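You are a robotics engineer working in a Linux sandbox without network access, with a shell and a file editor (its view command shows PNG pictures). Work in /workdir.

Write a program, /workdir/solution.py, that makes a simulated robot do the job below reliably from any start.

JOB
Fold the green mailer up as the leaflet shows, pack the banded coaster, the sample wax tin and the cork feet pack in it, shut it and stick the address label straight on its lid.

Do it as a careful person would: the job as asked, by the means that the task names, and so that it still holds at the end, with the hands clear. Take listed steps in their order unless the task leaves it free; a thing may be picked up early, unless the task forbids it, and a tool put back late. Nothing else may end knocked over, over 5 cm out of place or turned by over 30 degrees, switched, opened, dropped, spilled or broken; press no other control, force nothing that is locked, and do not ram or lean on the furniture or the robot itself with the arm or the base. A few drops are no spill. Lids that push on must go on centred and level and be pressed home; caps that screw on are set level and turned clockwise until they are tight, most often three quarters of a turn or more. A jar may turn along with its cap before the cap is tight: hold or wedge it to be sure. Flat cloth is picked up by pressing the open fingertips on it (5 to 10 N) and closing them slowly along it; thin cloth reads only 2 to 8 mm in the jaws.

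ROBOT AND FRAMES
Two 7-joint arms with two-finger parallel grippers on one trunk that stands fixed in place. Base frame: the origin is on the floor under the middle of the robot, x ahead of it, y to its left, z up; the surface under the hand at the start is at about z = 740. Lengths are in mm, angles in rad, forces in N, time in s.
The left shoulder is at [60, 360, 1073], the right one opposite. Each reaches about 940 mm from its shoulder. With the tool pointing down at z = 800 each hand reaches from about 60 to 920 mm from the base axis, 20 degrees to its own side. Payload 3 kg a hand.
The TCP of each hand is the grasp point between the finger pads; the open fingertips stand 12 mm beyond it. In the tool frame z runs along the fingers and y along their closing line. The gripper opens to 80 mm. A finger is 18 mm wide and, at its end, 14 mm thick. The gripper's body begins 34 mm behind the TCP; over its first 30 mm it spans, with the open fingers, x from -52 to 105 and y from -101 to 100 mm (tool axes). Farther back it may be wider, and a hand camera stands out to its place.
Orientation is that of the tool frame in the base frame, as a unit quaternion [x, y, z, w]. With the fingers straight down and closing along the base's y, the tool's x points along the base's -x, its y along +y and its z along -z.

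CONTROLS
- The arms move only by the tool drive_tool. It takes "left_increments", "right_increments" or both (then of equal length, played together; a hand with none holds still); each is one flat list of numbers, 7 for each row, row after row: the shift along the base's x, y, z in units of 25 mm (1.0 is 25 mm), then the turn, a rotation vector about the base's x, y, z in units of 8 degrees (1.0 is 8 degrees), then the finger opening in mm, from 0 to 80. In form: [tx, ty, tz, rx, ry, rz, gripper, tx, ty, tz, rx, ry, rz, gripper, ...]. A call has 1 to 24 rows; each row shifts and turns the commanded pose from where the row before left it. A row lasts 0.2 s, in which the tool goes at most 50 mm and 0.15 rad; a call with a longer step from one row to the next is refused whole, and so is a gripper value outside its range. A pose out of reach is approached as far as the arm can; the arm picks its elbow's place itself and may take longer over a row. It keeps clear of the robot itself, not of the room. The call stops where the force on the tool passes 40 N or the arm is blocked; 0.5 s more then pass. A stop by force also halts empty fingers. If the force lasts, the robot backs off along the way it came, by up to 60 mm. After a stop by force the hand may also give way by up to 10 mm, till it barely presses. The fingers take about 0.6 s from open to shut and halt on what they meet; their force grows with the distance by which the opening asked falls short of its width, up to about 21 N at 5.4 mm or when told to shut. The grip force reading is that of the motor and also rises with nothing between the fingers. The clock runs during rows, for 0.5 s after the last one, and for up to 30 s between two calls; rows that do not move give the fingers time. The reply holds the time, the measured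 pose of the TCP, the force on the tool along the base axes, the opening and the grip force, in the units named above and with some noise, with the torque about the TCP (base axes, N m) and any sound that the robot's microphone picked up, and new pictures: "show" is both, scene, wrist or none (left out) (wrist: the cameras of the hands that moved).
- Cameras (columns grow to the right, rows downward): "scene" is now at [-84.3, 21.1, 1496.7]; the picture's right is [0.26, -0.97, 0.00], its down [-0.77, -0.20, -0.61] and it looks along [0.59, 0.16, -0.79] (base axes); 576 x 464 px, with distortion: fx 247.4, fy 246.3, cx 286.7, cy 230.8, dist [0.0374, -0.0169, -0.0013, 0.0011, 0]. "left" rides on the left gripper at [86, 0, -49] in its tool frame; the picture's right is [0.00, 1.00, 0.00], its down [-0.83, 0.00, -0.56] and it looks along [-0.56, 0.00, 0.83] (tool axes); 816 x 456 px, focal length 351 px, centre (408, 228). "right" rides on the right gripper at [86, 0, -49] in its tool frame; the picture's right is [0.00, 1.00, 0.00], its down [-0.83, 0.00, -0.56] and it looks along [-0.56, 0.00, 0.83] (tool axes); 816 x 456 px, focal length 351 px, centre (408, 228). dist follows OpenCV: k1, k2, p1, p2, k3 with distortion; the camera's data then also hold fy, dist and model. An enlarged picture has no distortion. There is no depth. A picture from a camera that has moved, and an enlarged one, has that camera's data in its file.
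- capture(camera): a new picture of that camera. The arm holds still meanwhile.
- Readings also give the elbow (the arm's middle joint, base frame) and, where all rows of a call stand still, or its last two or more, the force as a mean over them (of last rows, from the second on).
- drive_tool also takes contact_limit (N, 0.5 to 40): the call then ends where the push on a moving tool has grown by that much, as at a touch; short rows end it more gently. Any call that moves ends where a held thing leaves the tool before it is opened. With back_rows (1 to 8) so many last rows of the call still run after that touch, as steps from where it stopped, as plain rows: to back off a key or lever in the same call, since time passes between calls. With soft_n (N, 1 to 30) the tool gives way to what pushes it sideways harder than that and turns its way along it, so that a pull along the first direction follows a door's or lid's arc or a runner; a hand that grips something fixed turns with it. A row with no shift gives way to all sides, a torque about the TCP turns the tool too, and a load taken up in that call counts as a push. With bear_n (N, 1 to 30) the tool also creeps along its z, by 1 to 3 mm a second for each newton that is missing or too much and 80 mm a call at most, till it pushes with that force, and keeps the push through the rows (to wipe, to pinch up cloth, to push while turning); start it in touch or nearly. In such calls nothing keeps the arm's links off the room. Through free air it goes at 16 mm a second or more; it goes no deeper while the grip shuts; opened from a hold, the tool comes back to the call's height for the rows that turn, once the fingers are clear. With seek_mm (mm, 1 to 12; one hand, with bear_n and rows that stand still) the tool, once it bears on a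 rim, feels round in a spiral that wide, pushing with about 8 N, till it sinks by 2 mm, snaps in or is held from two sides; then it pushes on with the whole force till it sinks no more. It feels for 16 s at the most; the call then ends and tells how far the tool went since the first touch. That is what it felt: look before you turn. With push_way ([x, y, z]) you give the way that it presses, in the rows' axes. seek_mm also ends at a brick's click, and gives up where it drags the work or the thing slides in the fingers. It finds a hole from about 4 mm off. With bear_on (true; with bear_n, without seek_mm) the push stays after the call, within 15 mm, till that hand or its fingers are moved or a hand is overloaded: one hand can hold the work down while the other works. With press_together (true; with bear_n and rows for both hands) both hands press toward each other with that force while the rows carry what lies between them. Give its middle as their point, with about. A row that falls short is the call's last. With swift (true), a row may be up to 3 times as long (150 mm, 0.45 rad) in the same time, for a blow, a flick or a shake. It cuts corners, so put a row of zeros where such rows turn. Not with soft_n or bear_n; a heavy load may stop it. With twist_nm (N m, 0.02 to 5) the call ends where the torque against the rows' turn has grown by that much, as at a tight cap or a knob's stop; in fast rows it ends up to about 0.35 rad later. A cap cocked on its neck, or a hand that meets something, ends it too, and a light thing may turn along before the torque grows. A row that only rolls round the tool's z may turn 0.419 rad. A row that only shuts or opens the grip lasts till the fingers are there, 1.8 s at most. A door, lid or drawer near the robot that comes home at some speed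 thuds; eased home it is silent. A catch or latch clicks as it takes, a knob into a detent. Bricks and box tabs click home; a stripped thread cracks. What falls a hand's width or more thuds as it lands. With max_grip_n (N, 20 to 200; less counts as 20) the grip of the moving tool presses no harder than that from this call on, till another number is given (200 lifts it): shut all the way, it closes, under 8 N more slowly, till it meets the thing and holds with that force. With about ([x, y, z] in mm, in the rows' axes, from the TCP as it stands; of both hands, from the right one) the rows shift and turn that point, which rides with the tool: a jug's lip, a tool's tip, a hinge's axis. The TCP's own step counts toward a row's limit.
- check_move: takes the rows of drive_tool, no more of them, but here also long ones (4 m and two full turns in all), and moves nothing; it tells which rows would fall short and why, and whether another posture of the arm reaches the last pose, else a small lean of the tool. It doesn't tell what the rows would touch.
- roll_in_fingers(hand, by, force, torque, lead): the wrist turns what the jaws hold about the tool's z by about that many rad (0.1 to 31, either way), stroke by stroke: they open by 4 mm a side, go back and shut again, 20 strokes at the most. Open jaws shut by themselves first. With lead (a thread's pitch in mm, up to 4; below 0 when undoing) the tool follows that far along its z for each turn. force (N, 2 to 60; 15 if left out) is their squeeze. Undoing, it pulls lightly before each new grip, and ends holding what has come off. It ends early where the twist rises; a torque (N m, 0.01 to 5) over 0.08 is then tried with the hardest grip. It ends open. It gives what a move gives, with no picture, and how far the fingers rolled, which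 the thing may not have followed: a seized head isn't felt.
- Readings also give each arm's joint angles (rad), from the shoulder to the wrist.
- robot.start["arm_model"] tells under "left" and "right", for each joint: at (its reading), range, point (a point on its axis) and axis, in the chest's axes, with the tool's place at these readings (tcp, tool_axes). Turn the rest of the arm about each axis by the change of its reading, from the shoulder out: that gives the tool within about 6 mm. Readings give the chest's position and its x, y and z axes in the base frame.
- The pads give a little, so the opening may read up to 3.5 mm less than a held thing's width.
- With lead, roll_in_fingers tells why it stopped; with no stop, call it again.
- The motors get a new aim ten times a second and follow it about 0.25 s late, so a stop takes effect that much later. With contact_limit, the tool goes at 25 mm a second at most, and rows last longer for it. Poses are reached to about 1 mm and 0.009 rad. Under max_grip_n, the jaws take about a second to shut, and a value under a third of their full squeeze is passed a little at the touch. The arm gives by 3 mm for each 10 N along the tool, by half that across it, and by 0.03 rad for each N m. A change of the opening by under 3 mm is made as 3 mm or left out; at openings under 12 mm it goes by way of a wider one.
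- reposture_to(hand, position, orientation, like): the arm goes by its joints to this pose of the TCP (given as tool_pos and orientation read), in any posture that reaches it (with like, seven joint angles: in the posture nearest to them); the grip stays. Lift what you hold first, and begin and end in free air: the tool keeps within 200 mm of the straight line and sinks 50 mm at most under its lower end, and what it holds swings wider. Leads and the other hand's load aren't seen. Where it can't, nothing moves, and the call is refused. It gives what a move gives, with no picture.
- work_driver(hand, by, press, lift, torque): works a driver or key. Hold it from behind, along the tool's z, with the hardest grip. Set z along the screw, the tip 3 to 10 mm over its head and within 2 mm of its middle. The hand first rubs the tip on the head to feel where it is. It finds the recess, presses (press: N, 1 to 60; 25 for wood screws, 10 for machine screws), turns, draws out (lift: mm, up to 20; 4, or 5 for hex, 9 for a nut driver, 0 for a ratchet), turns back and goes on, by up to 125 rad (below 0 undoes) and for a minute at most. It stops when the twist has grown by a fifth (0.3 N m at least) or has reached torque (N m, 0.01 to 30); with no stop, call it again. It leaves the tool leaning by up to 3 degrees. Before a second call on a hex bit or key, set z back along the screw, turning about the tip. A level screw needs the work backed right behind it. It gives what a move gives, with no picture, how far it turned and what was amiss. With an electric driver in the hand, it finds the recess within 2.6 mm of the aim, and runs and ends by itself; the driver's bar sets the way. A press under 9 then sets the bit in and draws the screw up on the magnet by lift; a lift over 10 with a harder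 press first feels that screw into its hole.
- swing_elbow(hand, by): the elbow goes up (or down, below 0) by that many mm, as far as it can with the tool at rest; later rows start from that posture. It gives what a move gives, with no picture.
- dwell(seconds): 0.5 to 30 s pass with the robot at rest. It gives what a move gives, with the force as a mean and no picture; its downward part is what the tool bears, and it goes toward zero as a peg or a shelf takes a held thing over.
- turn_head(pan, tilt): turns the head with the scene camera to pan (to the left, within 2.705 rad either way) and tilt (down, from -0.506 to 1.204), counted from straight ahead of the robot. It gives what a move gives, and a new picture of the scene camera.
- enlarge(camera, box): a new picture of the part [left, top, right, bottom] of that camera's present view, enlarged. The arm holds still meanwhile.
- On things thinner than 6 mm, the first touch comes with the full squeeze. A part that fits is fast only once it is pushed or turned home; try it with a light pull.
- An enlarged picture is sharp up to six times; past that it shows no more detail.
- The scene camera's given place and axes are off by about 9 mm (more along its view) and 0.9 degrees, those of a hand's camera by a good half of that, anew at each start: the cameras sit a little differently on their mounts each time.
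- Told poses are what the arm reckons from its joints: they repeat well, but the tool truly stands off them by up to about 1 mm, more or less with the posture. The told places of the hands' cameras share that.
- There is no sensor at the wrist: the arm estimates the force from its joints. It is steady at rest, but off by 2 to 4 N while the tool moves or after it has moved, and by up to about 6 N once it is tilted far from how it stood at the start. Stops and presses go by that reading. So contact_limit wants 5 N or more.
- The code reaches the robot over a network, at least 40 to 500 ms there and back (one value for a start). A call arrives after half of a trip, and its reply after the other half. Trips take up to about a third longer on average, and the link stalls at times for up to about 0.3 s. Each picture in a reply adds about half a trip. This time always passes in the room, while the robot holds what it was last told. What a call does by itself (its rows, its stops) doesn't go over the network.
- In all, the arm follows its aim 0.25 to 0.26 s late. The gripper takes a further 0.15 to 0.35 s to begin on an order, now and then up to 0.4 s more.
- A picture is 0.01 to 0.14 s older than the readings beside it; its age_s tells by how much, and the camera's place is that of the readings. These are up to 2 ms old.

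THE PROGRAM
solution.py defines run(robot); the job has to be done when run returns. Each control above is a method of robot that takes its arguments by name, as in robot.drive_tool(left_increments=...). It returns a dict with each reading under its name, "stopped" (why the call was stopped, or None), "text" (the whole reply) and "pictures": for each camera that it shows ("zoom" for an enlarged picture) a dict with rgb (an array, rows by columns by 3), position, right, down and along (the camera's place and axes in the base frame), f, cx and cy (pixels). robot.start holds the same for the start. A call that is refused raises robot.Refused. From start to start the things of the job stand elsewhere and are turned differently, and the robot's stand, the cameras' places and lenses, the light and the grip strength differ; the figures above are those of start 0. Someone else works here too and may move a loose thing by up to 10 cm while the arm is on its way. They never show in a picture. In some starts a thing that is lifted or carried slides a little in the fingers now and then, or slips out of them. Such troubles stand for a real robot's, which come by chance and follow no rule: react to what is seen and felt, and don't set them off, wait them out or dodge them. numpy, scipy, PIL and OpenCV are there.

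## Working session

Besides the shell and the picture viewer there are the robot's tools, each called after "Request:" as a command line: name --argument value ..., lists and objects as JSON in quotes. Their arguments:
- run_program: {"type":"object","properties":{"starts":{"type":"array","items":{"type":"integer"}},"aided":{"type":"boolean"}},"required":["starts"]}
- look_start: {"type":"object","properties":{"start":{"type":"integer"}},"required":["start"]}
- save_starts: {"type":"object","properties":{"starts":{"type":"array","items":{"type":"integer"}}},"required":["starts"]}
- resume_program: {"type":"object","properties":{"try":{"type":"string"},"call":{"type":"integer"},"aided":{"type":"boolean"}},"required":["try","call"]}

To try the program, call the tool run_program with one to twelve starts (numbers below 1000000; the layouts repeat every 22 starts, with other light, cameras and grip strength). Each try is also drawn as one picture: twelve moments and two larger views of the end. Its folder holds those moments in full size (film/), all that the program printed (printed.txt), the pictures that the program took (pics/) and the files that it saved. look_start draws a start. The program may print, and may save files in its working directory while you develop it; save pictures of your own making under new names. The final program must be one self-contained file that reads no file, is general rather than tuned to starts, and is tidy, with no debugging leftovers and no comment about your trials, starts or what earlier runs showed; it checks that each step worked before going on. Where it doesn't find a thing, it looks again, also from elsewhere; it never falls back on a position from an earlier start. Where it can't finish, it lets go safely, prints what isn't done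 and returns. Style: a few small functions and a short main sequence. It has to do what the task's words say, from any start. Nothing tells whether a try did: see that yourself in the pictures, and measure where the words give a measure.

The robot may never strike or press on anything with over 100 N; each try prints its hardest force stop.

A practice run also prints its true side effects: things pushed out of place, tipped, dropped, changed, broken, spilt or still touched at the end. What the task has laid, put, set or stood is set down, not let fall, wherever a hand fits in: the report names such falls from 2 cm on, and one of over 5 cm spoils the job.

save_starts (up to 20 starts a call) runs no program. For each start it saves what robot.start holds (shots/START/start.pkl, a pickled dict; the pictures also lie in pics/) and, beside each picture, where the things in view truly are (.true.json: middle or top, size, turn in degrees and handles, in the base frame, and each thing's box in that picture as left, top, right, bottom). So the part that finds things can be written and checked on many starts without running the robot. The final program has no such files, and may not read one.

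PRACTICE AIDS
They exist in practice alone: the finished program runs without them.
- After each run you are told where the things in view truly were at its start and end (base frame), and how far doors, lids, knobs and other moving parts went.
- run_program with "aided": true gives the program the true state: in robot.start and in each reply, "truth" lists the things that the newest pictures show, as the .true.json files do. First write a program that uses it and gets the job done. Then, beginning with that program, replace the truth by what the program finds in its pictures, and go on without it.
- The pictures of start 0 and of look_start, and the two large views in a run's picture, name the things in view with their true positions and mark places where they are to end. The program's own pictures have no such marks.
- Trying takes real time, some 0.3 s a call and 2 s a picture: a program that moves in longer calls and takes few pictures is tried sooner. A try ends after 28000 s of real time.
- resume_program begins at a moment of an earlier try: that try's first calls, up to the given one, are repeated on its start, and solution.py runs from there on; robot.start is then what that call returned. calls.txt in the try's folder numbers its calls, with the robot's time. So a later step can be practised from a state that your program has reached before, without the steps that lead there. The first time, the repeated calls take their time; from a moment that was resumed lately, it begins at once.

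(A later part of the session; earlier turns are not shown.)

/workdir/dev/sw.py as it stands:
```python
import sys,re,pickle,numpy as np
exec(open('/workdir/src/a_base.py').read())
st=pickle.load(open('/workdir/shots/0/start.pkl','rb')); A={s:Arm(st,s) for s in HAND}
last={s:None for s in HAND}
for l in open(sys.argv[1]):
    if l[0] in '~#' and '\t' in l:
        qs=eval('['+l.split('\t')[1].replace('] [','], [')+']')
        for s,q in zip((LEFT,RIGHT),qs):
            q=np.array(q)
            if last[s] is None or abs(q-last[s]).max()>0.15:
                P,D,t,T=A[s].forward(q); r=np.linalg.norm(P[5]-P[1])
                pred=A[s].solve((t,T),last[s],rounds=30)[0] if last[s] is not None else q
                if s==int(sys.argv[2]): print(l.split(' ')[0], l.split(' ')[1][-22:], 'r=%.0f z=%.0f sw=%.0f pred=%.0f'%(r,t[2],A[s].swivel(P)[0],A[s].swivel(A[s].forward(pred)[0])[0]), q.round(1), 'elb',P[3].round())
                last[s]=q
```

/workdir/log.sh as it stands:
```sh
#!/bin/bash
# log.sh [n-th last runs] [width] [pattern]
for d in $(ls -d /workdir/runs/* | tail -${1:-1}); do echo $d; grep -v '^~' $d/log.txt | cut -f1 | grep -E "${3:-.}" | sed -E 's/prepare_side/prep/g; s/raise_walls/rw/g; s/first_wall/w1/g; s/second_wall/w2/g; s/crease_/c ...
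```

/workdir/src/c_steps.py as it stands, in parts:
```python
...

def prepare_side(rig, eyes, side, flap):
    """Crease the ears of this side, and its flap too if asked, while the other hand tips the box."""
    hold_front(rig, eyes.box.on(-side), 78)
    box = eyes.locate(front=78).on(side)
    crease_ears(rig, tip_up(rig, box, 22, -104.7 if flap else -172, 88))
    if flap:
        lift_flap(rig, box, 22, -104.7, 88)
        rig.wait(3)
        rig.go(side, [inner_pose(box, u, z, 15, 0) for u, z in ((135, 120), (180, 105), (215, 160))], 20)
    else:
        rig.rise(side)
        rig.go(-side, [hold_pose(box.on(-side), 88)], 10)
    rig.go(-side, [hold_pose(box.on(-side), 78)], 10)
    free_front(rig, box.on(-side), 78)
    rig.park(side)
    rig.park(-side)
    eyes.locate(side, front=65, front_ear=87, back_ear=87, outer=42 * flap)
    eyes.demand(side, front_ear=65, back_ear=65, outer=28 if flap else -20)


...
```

Request:
run_program --starts '[22,28,33,25]' --aided true

```text
start 22: the program ran to its end; ended at 170 s after 86 calls; force stops 1, the hardest at 40 N; side effects: pk box front is still touched; picture: runs/129_start22/film.png
truly, at the start (base frame, mm): green mailer middle [469.0, 180.0, 741.0], turned -64.0 degrees; banded coaster middle [320.0, 432.0, 791.0], turned -90.0 degrees; green mailer inside top [473.0, 182.0, 743.0], turned -64.0 degrees; sample wax tin middle [639.0, 539.0, 748.0], turned -21.0 degrees; cork feet pack middle [426.0, 489.0, 748.0], turned -139.0 degrees; address label middle [408.0, -210.0, 815.0], turned -100.0 degrees; green mailer right front ear middle [440.0, 22.0, 741.0], turned to -0.0 degrees (shut 90.0, open 0.0); green mailer front wall middle [382.0, 137.0, 741.0], turned to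 0.0 degrees (shut 90.0, open 0.0); coaster stand middle [320.0, 432.0, 748.0], turned -54.0 degrees; green mailer right outer wall middle [530.0, 57.0, 741.0], turned to 0.0 degrees (shut 90.0, open 0.0); green mailer right wall top middle [546.0, 24.0, 741.0], turned to 0.0 degrees (shut 90.0, open 0.0); green mailer left inner wall middle [376.0, 368.0, 741.0], turned to 0.0 degrees (shut 90.0, open 0.0); green mailer right inner wall middle [562.0, -9.0, 741.0], turned to 0.0 degrees (shut 90.0, open 0.0); green mailer left wall top middle [392.0, 336.0, 741.0], turned to 0.0 degrees (shut 90.0, open 0.0); green mailer right back ear middle [612.0, 107.0, 741.0], turned to 0.0 degrees (shut 90.0, open 0.0); green mailer left back ear middle [498.0, 338.0, 741.0], turned to 0.0 degrees (shut 90.0, open 0.0)
truly, at the end (base frame, mm): green mailer middle [318.0, 110.0, 742.0], turned -90.0 degrees; banded coaster middle [320.0, 432.0, 791.0], turned -90.0 degrees; green mailer inside top [322.0, 110.0, 743.0], turned -90.0 degrees; sample wax tin middle [639.0, 539.0, 748.0], turned -21.0 degrees; cork feet pack middle [426.0, 489.0, 748.0], turned -139.0 degrees; address label middle [408.0, -210.0, 815.0], turned -100.0 degrees; green mailer front wall middle [253.0, 110.0, 775.0], turned to 87.9 degrees (shut 90.0, open 0.0); green mailer right front ear middle [253.0, -19.0, 774.0], turned to -0.0 degrees (shut 90.0, open 0.0); green mailer right outer wall middle [318.0, -27.0, 742.0], turned to 0.3 degrees (shut 90.0, open 0.0); green mailer left lid wing middle [443.0, 227.0, 857.0], turned to 0.5 degrees (shut 90.0, open 0.0); green mailer right wall top middle [318.0, -64.0, 742.0], turned to -0.0 degrees (shut 90.0, open 0.0); green mailer back wall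 middle [398.0, 110.0, 771.0], turned to 62.6 degrees (shut 90.0, open 0.0); green mailer right back ear middle [397.0, -19.0, 770.0], turned to 0.1 degrees (shut 90.0, open 0.0); green mailer left front ear middle [253.0, 238.0, 774.0], turned to -0.0 degrees (shut 90.0, open 0.0); green mailer right inner wall middle [318.0, -101.0, 742.0], turned to -0.0 degrees (shut 90.0, open 0.0); green mailer left back ear middle [397.0, 238.0, 770.0], turned to 0.0 degrees (shut 90.0, open 0.0)
truly, parts that move: green mailer right front ear turns from 90 (shut) to 0 (open) degrees: -0 at the start, -0 to -0 on the way, -0 at the end; green mailer front wall turns from 90 (shut) to 0 (open) degrees: 0 at the start, -24.8 to 88 on the way, 87.9 at the end; green mailer right outer wall turns from 90 (shut) to 0 (open) degrees: 0 at the start, -1.6 to 1.6 on the way, 0.3 at the end; green mailer right wall top turns from 90 (shut) to 0 (open) degrees: 0 at the start, 0 to 0 on the way, -0 at the end; green mailer left inner wall turns from 90 (shut) to 0 (open) degrees: 0 at the start, 0 to 0 on the way, -0 at the end; green mailer right inner wall turns from 90 (shut) to 0 (open) degrees: 0 at the start, 0 to 0 on the way, -0 at the end; green mailer left wall top turns from 90 (shut) to 0 (open) degrees: 0 at the start, 0 to 0 on the way, 0 at the end; green mailer right back ear turns from 90 (shut) to 0 (open) degrees: 0 at the start, 0 to 0.1 on the way, 0.1 at the end

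start 28: the program ran to its end; ended at 816 s after 406 calls; force stops 0; side effects: none; picture: runs/129_start28/film.png
truly, at the start (base frame, mm): green mailer middle [411.0, 77.0, 741.0], turned -110.0 degrees; banded coaster middle [440.0, 392.0, 791.0], turned 0.0 degrees; green mailer inside top [414.0, 76.0, 743.0], turned -110.0 degrees; sample wax tin middle [311.0, 281.0, 748.0], turned 62.0 degrees; cork feet pack middle [729.0, 258.0, 748.0], turned -16.0 degrees; address label middle [445.0, -345.0, 815.0], turned -95.0 degrees; coaster stand middle [440.0, 392.0, 748.0], turned -77.0 degrees; green mailer right lid wing middle [553.0, -99.0, 741.0], turned to 0.0 degrees (shut 90.0, open 0.0); green mailer tuck flap middle [679.0, -21.0, 741.0], turned to -0.0 degrees (shut 90.0, open 0.0); green mailer lid middle [592.0, 11.0, 741.0], turned to -0.0 degrees (shut 90.0, open 0.0); mailer leaflet middle [665.0, -352.0, 873.0], turned -87.0 degrees; green mailer left inner wall middle [483.0, 275.0, 741.0], turned to 0.0 degrees (shut 90.0, open 0.0); green mailer right back ear middle [457.0, -77.0, 741.0], turned to 0.0 degrees (shut 90.0, open 0.0); green mailer left wall top middle [470.0, 241.0, 741.0], turned to 0.0 degrees (shut 90.0, open 0.0); green mailer back wall middle [502.0, 44.0, 741.0], turned to -0.0 degrees (shut 90.0, open 0.0); green mailer left outer wall middle [458.0, 206.0, 741.0], turned to 0.0 degrees (shut 90.0, open 0.0)
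truly, at the end (base frame, mm): green mailer middle [476.0, 28.0, 741.0], turned -90.0 degrees; banded coaster middle [478.0, -11.0, 749.0], turned -91.0 degrees; green mailer inside top [480.0, 28.0, 743.0], turned -90.0 degrees; sample wax tin middle [476.0, 1.0, 763.0], turned -118.0 degrees; address label middle [479.0, 8.0, 808.0], turned -89.0 degrees; small gauge middle [457.0, 748.0, 768.0], turned -90.0 degrees; coaster stand middle [440.0, 392.0, 748.0], turned -77.0 degrees; label feeder middle [471.0, -348.0, 777.0], turned -95.0 degrees
truly, parts that move: green mailer right lid wing turns from 90 (shut) to 0 (open) degrees: 0 at the start, -1.4 to 159.1 on the way, 93.2 at the end; green mailer tuck flap turns from 90 (shut) to 0 (open) degrees: -0 at the start, -0.2 to 122.5 on the way, 88.1 at the end; green mailer lid turns from 90 (shut) to 0 (open) degrees: -0 at the start, -8.8 to 91.5 on the way, 91.5 at the end; green mailer left inner wall turns from 90 (shut) to 0 (open) degrees: 0 at the start, 0 to 106.5 on the way, 90.5 at the end; green mailer right back ear turns from 90 (shut) to 0 (open) degrees: 0 at the start, 0 to 155.3 on the way, 89.6 at the end; green mailer left wall top turns from 90 (shut) to 0 (open) degrees: 0 at the start, 0 to 98.4 on the way, 88.9 at the end; green mailer back wall turns from 90 (shut) to 0 (open) degrees: -0 at the start, -0 to 136.7 on the way, 90.6 at the end; green mailer left outer wall turns from 90 (shut) to 0 (open) degrees: 0 at the start, -1.2 to 90.4 on the way, 89.6 at the end

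start 33: the program ran to its end; ended at 800 s after 409 calls; force stops 0; side effects: none; picture: runs/129_start33/film.png
truly, at the start (base frame, mm): green mailer middle [512.0, -66.0, 741.0], turned -75.0 degrees; banded coaster middle [560.0, 291.0, 791.0], turned -90.0 degrees; green mailer inside top [516.0, -65.0, 743.0], turned -75.0 degrees; sample wax tin middle [700.0, 230.0, 748.0], turned 117.0 degrees; cork feet pack middle [837.0, 168.0, 748.0], turned -4.0 degrees; address label middle [531.0, -405.0, 815.0], turned -114.0 degrees; coaster stand middle [560.0, 291.0, 748.0], turned -65.0 degrees; green mailer left inner wall middle [458.0, 137.0, 741.0], turned to 0.0 degrees (shut 90.0, open 0.0); green mailer left wall top middle [467.0, 101.0, 741.0], turned to 0.0 degrees (shut 90.0, open 0.0); green mailer left back ear middle [572.0, 83.0, 741.0], turned to 0.0 degrees (shut 90.0, open 0.0); green mailer left outer wall middle [477.0, 66.0, 741.0], turned to 0.0 degrees (shut 90.0, open 0.0); green mailer right outer wall middle [548.0, -199.0, 741.0], turned to 0.0 degrees (shut 90.0, open 0.0); green mailer left lid wing middle [669.0, 97.0, 741.0], turned to 0.0 degrees (shut 90.0, open 0.0); green mailer right wall top middle [557.0, -234.0, 741.0], turned to 0.0 degrees (shut 90.0, open 0.0); green mailer right inner wall middle [567.0, -269.0, 741.0], turned to 0.0 degrees (shut 90.0, open 0.0); green mailer right back ear middle [638.0, -166.0, 741.0], turned to 0.0 degrees (shut 90.0, open 0.0)
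truly, at the end (base frame, mm): green mailer middle [495.0, -11.0, 741.0], turned -90.0 degrees; banded coaster middle [506.0, -46.0, 749.0], turned -90.0 degrees; green mailer inside top [499.0, -11.0, 743.0], turned -90.0 degrees; sample wax tin middle [497.0, -37.0, 763.0], turned 117.0 degrees; address label middle [495.0, -31.0, 808.0], turned -89.0 degrees; rod pad middle [447.0, 650.0, 759.0], turned -90.0 degrees; label feeder middle [555.0, -416.0, 777.0], turned -114.0 degrees
truly, parts that move: green mailer left inner wall turns from 90 (shut) to 0 (open) degrees: 0 at the start, -4.1 to 106.2 on the way, 90.6 at the end; green mailer left wall top turns from 90 (shut) to 0 (open) degrees: 0 at the start, -5.1 to 98.5 on the way, 88.7 at the end; green mailer left back ear turns from 90 (shut) to 0 (open) degrees: 0 at the start, 0 to 153.4 on the way, 89.6 at the end; green mailer left outer wall turns from 90 (shut) to 0 (open) degrees: 0 at the start, 0 to 90.4 on the way, 89.6 at the end; green mailer right outer wall turns from 90 (shut) to 0 (open) degrees: 0 at the start, -2.3 to 90.4 on the way, 89.6 at the end; green mailer left lid wing turns from 90 (shut) to 0 (open) degrees: 0 at the start, -1.2 to 156 on the way, 91 at the end; green mailer right wall top turns from 90 (shut) to 0 (open) degrees: 0 at the start, 0 to 89.4 on the way, 86 at the end; green mailer right inner wall turns from 90 (shut) to 0 (open) degrees: 0 at the start, 0 to 129.8 on the way, 93.3 at the end

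start 25: the program ran to its end; ended at 854 s after 418 calls; force stops 0; side effects: none; picture: runs/129_start25/film.png
truly, at the start (base frame, mm): green mailer middle [497.0, -46.0, 741.0], turned -65.0 degrees; banded coaster middle [434.0, 243.0, 791.0], turned -90.0 degrees; green mailer inside top [500.0, -44.0, 743.0], turned -65.0 degrees; sample wax tin middle [462.0, 342.0, 748.0], turned -66.0 degrees; cork feet pack middle [631.0, 312.0, 748.0], turned -113.0 degrees; address label middle [555.0, -417.0, 815.0], turned -112.0 degrees; green mailer right inner wall middle [587.0, -236.0, 741.0], turned to 0.0 degrees (shut 90.0, open 0.0); green mailer right wall top middle [571.0, -203.0, 741.0], turned to 0.0 degrees (shut 90.0, open 0.0); green mailer right outer wall middle [555.0, -170.0, 741.0], turned to 0.0 degrees (shut 90.0, open 0.0); green mailer right front ear middle [465.0, -203.0, 741.0], turned to -0.0 degrees (shut 90.0, open 0.0); label feeder middle [579.0, -427.0, 777.0], turned -112.0 degrees; green mailer right back ear middle [639.0, -121.0, 741.0], turned to 0.0 degrees (shut 90.0, open 0.0); coaster stand middle [434.0, 243.0, 748.0], turned -110.0 degrees; mailer leaflet middle [782.0, -448.0, 873.0], turned -90.0 degrees; green mailer front wall middle [409.0, -88.0, 741.0], turned to 0.0 degrees (shut 90.0, open 0.0); green mailer right lid wing middle [723.0, -69.0, 741.0], turned to 0.0 degrees (shut 90.0, open 0.0)
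truly, at the end (base frame, mm): green mailer middle [477.0, -15.0, 741.0], turned -90.0 degrees; banded coaster middle [477.0, -48.0, 749.0], turned -90.0 degrees; sample wax tin middle [479.0, -40.0, 763.0], turned -67.0 degrees; address label middle [480.0, -32.0, 808.0], turned -90.0 degrees; rod pad middle [397.0, 650.0, 759.0], turned -90.0 degrees; small gauge middle [557.0, 648.0, 768.0], turned -90.0 degrees; nut board middle [487.0, 708.0, 750.0], turned -90.0 degrees; label feeder middle [580.0, -428.0, 777.0], turned -111.0 degrees
truly, parts that move: green mailer right inner wall turns from 90 (shut) to 0 (open) degrees: 0 at the start, 0 to 131.5 on the way, 93.1 at the end; green mailer right wall top turns from 90 (shut) to 0 (open) degrees: 0 at the start, 0 to 89.7 on the way, 86.3 at the end; green mailer right outer wall turns from 90 (shut) to 0 (open) degrees: 0 at the start, -1.7 to 90.5 on the way, 89.6 at the end; green mailer right front ear turns from 90 (shut) to 0 (open) degrees: -0 at the start, -0.1 to 149.8 on the way, 89.6 at the end; green mailer right back ear turns from 90 (shut) to 0 (open) degrees: 0 at the start, 0 to 155.2 on the way, 89.6 at the end; green mailer front wall turns from 90 (shut) to 0 (open) degrees: 0 at the start, -24.8 to 121.3 on the way, 89.4 at the end; green mailer right lid wing turns from 90 (shut) to 0 (open) degrees: 0 at the start, -1.4 to 158.6 on the way, 92.8 at the end; green mailer left wall top turns from 90 (shut) to 0 (open) degrees: 0 at the start, 0 to 98.4 on the way, 89.3 at the end
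```

```bash
cd /workdir; ./log.sh 4 230 "NOTE|SNAG|END|REFUS|shift|CONF|Trace|Error"
```

```text
/workdir/runs/129_start22
#71 rw/shift_mailer:4 | BW=8 FW=58 | [322, 109, 741] -90.0 0 L [-3  1  0] 0.0 R [1 1 5] 2.4 
#82 NOTE rw/roll_over:10 ['stopped in row 10 (right hand): the force on the tool passed its limit at 40 N (the readings are from after the stop); the commanded pose is now the measured one']
SNAG 85 a move was stopped: stopped in row 10 (right hand): the force on the tool passed its limit at 40 N (the readings are from after the stop); the commanded pose is now the measured one | BW=62 FW=88 | [318, 110, 742] -90.0 0 
END t=167 calls=86
/workdir/runs/129_start25
#71 rw/shift_mailer:4 | BW=8 FW=54 | [452, -66, 747] -102.0 5 L [ 0  1 -2] 0.0 R [3 1 0] 2.7 
#85 rw/shift_mailer:4 | BW=62 FW=84 | [498, -78, 748] -90.0 5 L [ 1  2 -1] 0.0 R [1 0 1] 2.7 
#187 NOTE w1:15 ['stopped in row 1 (right hand): the held thing left the tool; the commanded pose is now the measured one']
#202 NOTE w1/lock_wall:8 ['heard: click, click']
#237 NOTE w2/lock_wall:7 ['heard: click, click']
CONFIRM lying coaster 0.8578624725341797 [22.5  0.   6. ] 0.0
CONFIRM tin 0.45376285910606384 [-2.3  0.8 16. ] 0.0
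CONFIRM cork 0.7149004936218262 [0.3 2.2 8. ] -2.0
#314 c_lid/shift_mailer:4 | BW=89 FW=90 LFE=90 LIW=89 RFE=90 RIW=92 ROW=90 RWT=88 | [494, -12, 741] -90.0 0 L [ 1  1 -2] 80.0 R [2 2 0] 2.6 
#321 NOTE c_lid/c_wing:7 ['stopped in row 7 (left hand): the held thing left the tool; the commanded pose is now the measured one']
#356 c_lid/shift_mailer:4 | BW=90 FW=90 LIW=90 LOW=90 LWT=89 RIW=93 RLW=93 ROW=90 RWT=87 | [489, -13, 741] -90.0 0 L [-1  2 -3] 2.7 R [0 1 0] 50.2 
#366 NOTE shut/shut_lid:15 ['stopped in row 7 (right hand): the held thing left the tool; the commanded pose is now the measured one']
END t=854 calls=418
/workdir/runs/129_start28
#75 rw/shift_mailer:4 | BW=6 FW=55 | [428, 66, 746] -90.0 4 L [-1 -2 -1] 0.0 R [-2  0  2] 2.8 
#89 rw/shift_mailer:4 | BW=62 FW=84 | [420, -4, 747] -93.0 4 L [-1 -2 -1] 0.0 R [-1  1 -1] 2.8 
#195 NOTE w1/lock_wall:8 ['heard: click, click']
#230 NOTE w2/lock_wall:7 ['heard: click, click']
CONFIRM lying coaster 0.8525469899177551 [29.7  1.5  6. ] -1.0
CONFIRM tin 0.48638179898262024 [ 0.  -1.5 16. ] 0.0
CONFIRM cork 0.7113794088363647 [-0.  3.  8.] 0.0
#307 c_lid/shift_mailer:4 | BW=89 FW=90 LFE=90 LIW=90 RFE=90 RIW=93 ROW=90 RWT=86 | [397, 89, 742] -93.0 0 L [-1 -1  0] 80.0 R [ 0 -2  0] 2.8 
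#346 c_lid/shift_mailer:4 | BW=89 FW=90 LFE=90 LIW=90 LOW=90 LWT=89 RFE=90 RIW=94 RWT=85 | [482, 28, 742] -90.0 0 L [-1 -2  0] 2.8 R [ 1  2 -1] 50.2 
END t=816 calls=406
/workdir/runs/129_start33
#69 rw/shift_mailer:4 | BW=9 FW=54 | [411, 52, 747] -90.0 5 L [ 2  2 -2] 0.0 R [2 2 3] 2.7 
#83 rw/shift_mailer:4 | BW=62 FW=83 | [465, -28, 748] -90.0 6 L [ 2  2 -1] 0.0 R [0 1 1] 2.7 
#192 NOTE w1/lock_wall:8 ['heard: click, click']
#227 NOTE w2/lock_wall:7 ['heard: click, click']
CONFIRM lying coaster 0.9592467546463013 [23.5 12.8  6. ] 0.0
CONFIRM tin 0.4825532138347626 [-3.   2.2 16. ] 0.0
CONFIRM cork 0.7098073363304138 [1.5 3.  8. ] 0.0
#304 c_lid/shift_mailer:4 | BW=89 FW=90 LFE=90 LIW=90 RFE=90 RIW=92 ROW=90 RWT=88 | [492, -13, 742] -90.0 0 L [ 1  1 -2] 79.7 R [0 2 1] 2.7 
#330 NOTE c_lid/c_wing:7 ['stopped in row 8 (right hand): the held thing left the tool; the commanded pose is now the measured one']
#346 c_lid/shift_mailer:4 | BW=90 FW=90 LIW=90 LOW=90 LWT=89 RIW=93 RLW=93 ROW=90 RWT=86 TF=55 | [495, -12, 742] -90.0 0 L [ 1  1 -1] 2.7 R [0 2 1] 50.2 
#357 NOTE shut/shut_lid:15 ['stopped in row 1 (right hand): the held thing left the tool; the commanded pose is now the measured one']
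END t=800 calls=409
```

View /workdir/runs/129_start25/film.png

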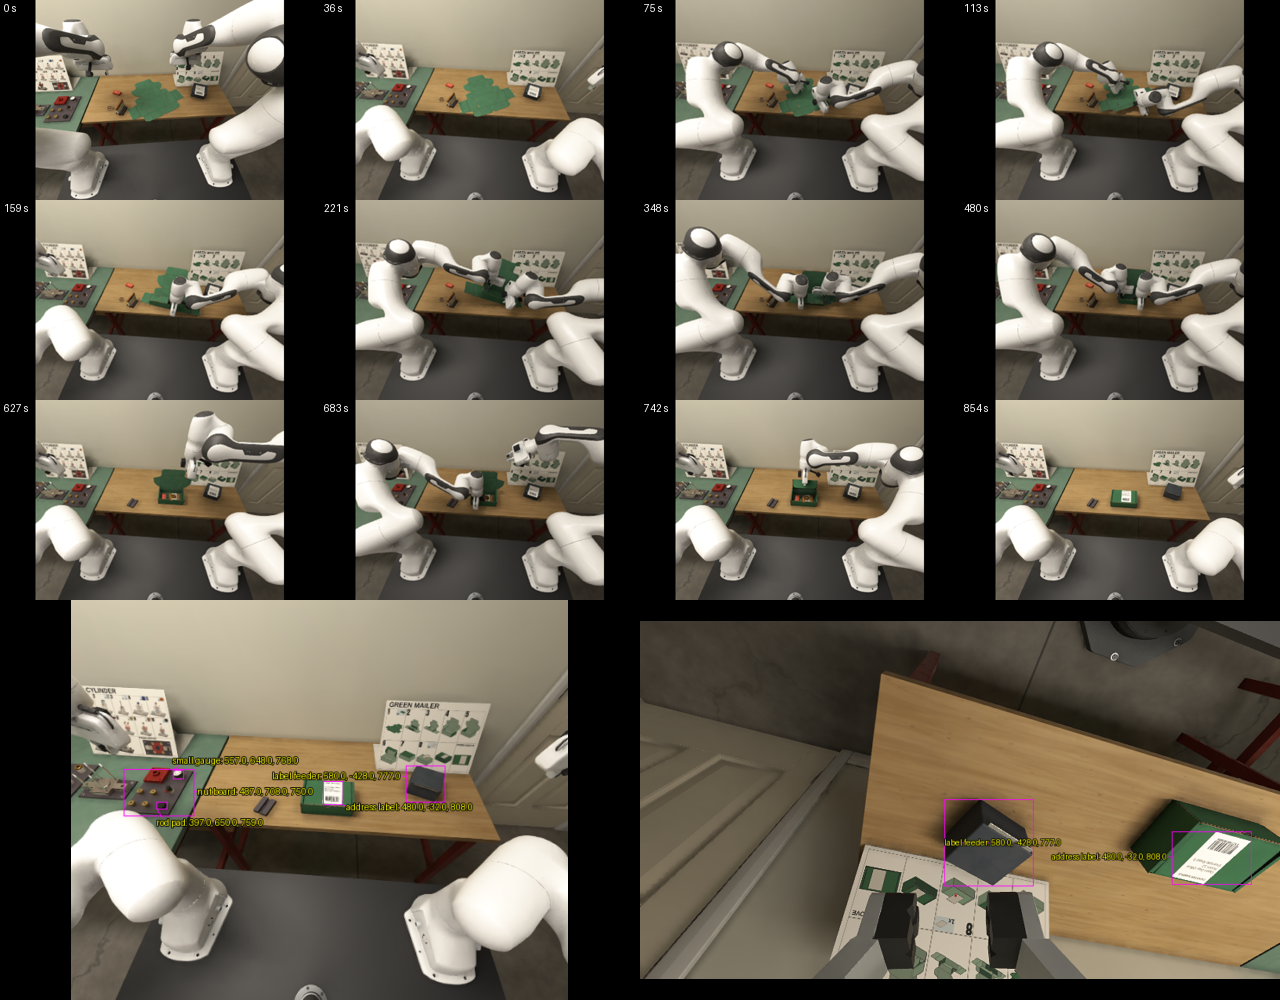

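```bash
cd /workdir; grep -E "^(@|STEP)" runs/129_start25/log.txt | cut -f1 | sed -E 's/prepare_side/prep/g; s/ locate at//; s/crease_/c_/g' | cut -c1-170 | grep -v STEP; grep -E "^~(6|7|8)[0-9] " runs/129_start22/log.txt | cut -f1 | cut -c1-100
```

```text
@30 survey [498.99, -38.99, -65.72] err [-5.5  4.8 -0.7] mis 187 
@32 raise_walls find coaster [434.  242.1] -111
@33 raise_walls find tin [462.8 341.3] -90 err [ 0.8 -0.7] -24.0
@34 raise_walls find cork [631.9 311.7] -26 err [ 0.9 -0.3] -3.0
@39 raise_walls [496.15, -45.72, -64.84] err [-0.5 -0.7  0. ] mis 0 
@92 raise_walls [494.97, -77.71, -89.92] err [-0.3 -0.   0.1] mis 0 FW=57 BW=64 
@97 prep [495.6, -78.7, -89.91] err [-0.3 -0.4  0.1] mis 0 FW77 BW64 
@117 prep [498.77, -79.91, -89.21] err [-0.1 -0.2 -0.2] mis 0 FW=61 BW=63 
@122 prep [499.44, -79.26, -89.16] err [-0.  -0.4  0.1] mis 0 FW76 BW63 LFE86 
@155 prep [503.68, -77.47, -90.51] err [-1.5 -0.3 -0.5] mis 583 FW=60 BW=64 ROW=46 
@164 first_wall/stand_walls [507.56, -76.54, -91.93] err [ 0.6 -0.2 -0.3] mis 178 FW67(62) BW92 LFE86 LOW=8 RFE87 ROW38(45) 
@172 first_wall [507.93, -75.32, -91.76] err [-0.7  0.   0. ] mis 1595 FW88 BW=90 LFE86 LOW8 ROW=38 
@181 first_wall [508.45, -76.19, -92.03] err [ 0.2 -1.2 -0.1] mis 4 FW86 BW=84 LFE86 LOW8 ROW86(91) RWT5(0) RIW5(0) 
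@208 first_wall [513.12, -75.71, -93.18] err [-1.2 -0.9 -0.2] mis 0 FW=88 BW=87 LOW=8 
@213 second_wall [511.95, -76.35, -93.29] err [-0.4 -0.7 -0.2] mis 0 FW87 BW88 LFE85 LBE86 LOW8 
@227 second_wall [511.82, -77.1, -93.75] err [-0.1 -0.1 -0.5] mis 661 FW87 BW=88 LOW86 LWT6(-0) LIW6(-0) 
@245 second_wall [512.54, -74.4, -90.22] err [-0.6 -0.5 -0.2] mis 0 FW=89 BW=89 
@246 pack_coaster/pick find coaster [433.9 242.1] -110
@249 pack_coaster/pick refine coaster [435.8 243. ] -112 err [1.8 0. ] -2.0
@263 pack_coaster/check_packed [513.05, -74.6, -90.31] err [-0.4  0.1 -0.3] mis 0 FW89 BW89 
@265 pack_coaster/check_packed confirm 
@268 pack_flat/pick find tin [462.8 341.3] -90 err [ 0.8 -0.7] -24.0
@271 pack_flat/pick refine tin [462.1 342.8] -90 err [0.1 0.8] -24.0
@282 pack_flat/check_packed [513.14, -74.45, -90.28] err [-0.5  0.1 -0.3] mis 0 FW89 BW89 
@284 pack_flat/check_packed confirm 
@287 pack_flat/pick find cork [631.9 311.7] -26 err [ 0.9 -0.3] -3.0
@290 pack_flat/pick refine cork [631.8 310.7] -24 err [ 0.8 -1.3] -1.0
@301 pack_flat/check_packed [512.72, -71.35, -90.49] err [-0.9 -0.2 -0.3] mis 0 FW89 BW89 
@303 pack_flat/check_packed confirm 
@311 c_lid [513.03, -71.91, -90.47] err [-0.5 -1.   0. ] mis 0 FW90 BW89 
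@315 c_lid [493.94, -12.13, -90.61] err [-0.3 -0.2 -0.4] mis 0 FW90 BW89 
@332 c_lid [493.1, -12.52, -90.62] err [-1.5  0.1 -0.6] mis 0 FW=89 BW=90 LLW=93 
@337 c_lid [492.7, -12.51, -90.34] err [-0.9 -0.3  0.2] mis 0 FW90 BW90 LLW93 
@361 c_lid [488.28, -12.79, -90.45] err [-0.2 -0.7 -0.4] mis 0 FW=89 BW=89 TF=54 LLW=92 RLW=93 
@375 shut [479.56, -13.2, -90.51] err [-0.8 -0.4 -0.5] mis 0 FW=89 BW=90 L=91 TF=89 LLW=93 RLW=93 
@376 label/take_label find label [ 554.8 -416.6] -112 err [-0.2  0.4] -0.5
@395 label [476.54, -13.7, -90.44] err [-1.3 -0.5 -0.4] mis 0 FW=89 BW=89 L=91 TF=89 LLW=93 RLW=93 
~60 raise_walls/lift_front:5  L [-4  1 27] 0.0 R [-2 -2  0] 70.0 
~61 raise_walls/lift_front:5  L [-4  1 27] 0.0 R [-1 -3 -1] 70.2 
~62 raise_walls/lift_front:5  L [-4  1 27] 0.0 R [-2 -4 -2] 70.4 
~63 raise_walls/lift_front:5  L [-4  1 27] 0.0 R [-2 -8 -2] 70.6 
~64 raise_walls/lift_front:5  L [-4  1 27] 0.0 R [-2 -3  0] 70.2 
~65 raise_walls/lift_front:5  L [-4  1 28] 0.0 R [-1 -2 -2] 40.5 
~66 raise_walls/lift_front:5  L [-4  1 26] 0.0 R [ 1 -8  5] 2.6 
~67 raise_walls/lift_front:9  L [-4  1 27] 0.0 R [ 1 -2  1] 2.6 
~68 raise_walls/lift_front:10  L [-4  2 26] 0.0 R [  7 -19  16] 16.5 
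~69 raise_walls/lift_front:11  L [-4  2 27] 0.0 R [-1  1  2] 2.4 
~70 raise_walls/lift_front:12  L [-3  0 -1] 0.0 R [ 1 -1  2] 2.4 
~73 raise_walls/roll_over:2  L [-4  1 -1] 0.0 R [0 1 4] 2.4 
~74 raise_walls/roll_over:2  L [-2 -1  0] 0.0 R [1 1 5] 2.4 
~75 raise_walls/roll_over:2  L [-7 -4 27] 0.0 R [0 1 5] 2.4 
~76 raise_walls/roll_over:3  L [-6 -3 26] 0.0 R [ 1 -3  7] 2.4 
~77 raise_walls/roll_over:4  L [-6 -3 27] 0.0 R [-2  2  6] 2.4 
~78 raise_walls/roll_over:5  L [0 1 0] 0.0 R [ 1 -1 13] 2.4 
~79 raise_walls/roll_over:6  L [-1  1  0] 0.0 R [-2  2  4] 2.4 
~80 raise_walls/roll_over:7  L [-1  1  0] 0.0 R [ 0  3 10] 2.4 
~81 raise_walls/roll_over:10  L [-1  1  0] 0.0 R [-1  0  2] 2.4 
```

```bash
cd /workdir; grep -E "^[~#](7[6-9]|8[0-9]) " runs/129_start22/log.txt | cut -c1-260; python3 dev/sw.py runs/129_start22/log.txt 1 | tail -8
```

```text
~76 raise_walls/roll_over:3  L [-6 -3 26] 0.0 R [ 1 -3  7] 2.4 	 [2.354, -1.051, -2.162, 2.129, -0.616, 0.803, 1.368] [-0.435, 1.108, 1.552, 2.246, -1.374, 1.309, 0.22]
~77 raise_walls/roll_over:4  L [-6 -3 27] 0.0 R [-2  2  6] 2.4 	 [2.354, -1.051, -2.162, 2.129, -0.616, 0.803, 1.368] [-0.379, 1.281, 1.496, 1.899, -1.0, 1.449, -0.134]
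~78 raise_walls/roll_over:5  L [0 1 0] 0.0 R [ 1 -1 13] 2.4 	 [1.827, -0.81, -1.82, 2.224, -0.436, 1.133, 1.129] [-0.38, 1.281, 1.496, 1.899, -1.0, 1.447, -0.134]
~79 raise_walls/roll_over:6  L [-1  1  0] 0.0 R [-2  2  4] 2.4 	 [1.829, -0.812, -1.822, 2.22, -0.435, 1.136, 1.129] [-0.295, 1.323, 1.408, 1.676, -0.97, 1.487, -0.288]
~80 raise_walls/roll_over:7  L [-1  1  0] 0.0 R [ 0  3 10] 2.4 	 [1.829, -0.812, -1.822, 2.22, -0.435, 1.136, 1.129] [-0.293, 1.326, 1.395, 1.674, -0.977, 1.475, -0.291]
~81 raise_walls/roll_over:10  L [-1  1  0] 0.0 R [-1  0  2] 2.4 	 [1.829, -0.812, -1.822, 2.22, -0.435, 1.136, 1.129] [-0.354, 1.018, 1.482, 2.393, -1.374, 1.173, 0.426]
#82 NOTE raise_walls/roll_over:10 ['stopped in row 10 (right hand): the force on the tool passed its limit at 40 N (the readings are from after the stop); the commanded pose is now the measured one']
#82 raise_walls/roll_over:10 | BW=62 FW=88 | [318, 110, 742] -90.0 0 L [-1  1 -1] 0.0 R [ 1  0 -1] 2.4 	 [1.829, -0.812, -1.822, 2.22, -0.435, 1.136, 1.129] [-0.237, 1.141, 1.264, 2.37, -1.48, 1.065, 0.475]
~54 ise_walls/lift_front:5 r=467 z=789 sw=56 pred=54 [-0.2  1.1  1.2  2.2 -1.8  0.9 -0. ] elb [ 365. -356. 1189.]
~67 ise_walls/lift_front:9 r=465 z=796 sw=53 pred=53 [-0.2  1.   1.1  2.2 -2.   0.9  0.2] elb [ 361. -347. 1200.]
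#71 e_walls/shift_mailer:4 r=398 z=785 sw=56 pred=56 [ 0.   1.   1.2  2.4 -1.8  1.4  0.9] elb [ 346. -281. 1210.]
~76 aise_walls/roll_over:3 r=456 z=921 sw=64 pred=60 [-0.4  1.1  1.6  2.2 -1.4  1.3  0.2] elb [ 352. -404. 1213.]
~77 aise_walls/roll_over:4 r=544 z=916 sw=73 pred=74 [-0.4  1.3  1.5  1.9 -1.   1.4 -0.1] elb [ 373. -396. 1157.]
~79 aise_walls/roll_over:6 r=593 z=885 sw=73 pred=74 [-0.3  1.3  1.4  1.7 -1.   1.5 -0.3] elb [ 380. -372. 1137.]
~81 ise_walls/roll_over:10 r=414 z=880 sw=58 pred=58 [-0.4  1.   1.5  2.4 -1.4  1.2  0.4] elb [ 344. -377. 1233.]
#82 ise_walls/roll_over:10 r=421 z=794 sw=62 pred=61 [-0.2  1.1  1.3  2.4 -1.5  1.1  0.5] elb [ 368. -353. 1182.]
```

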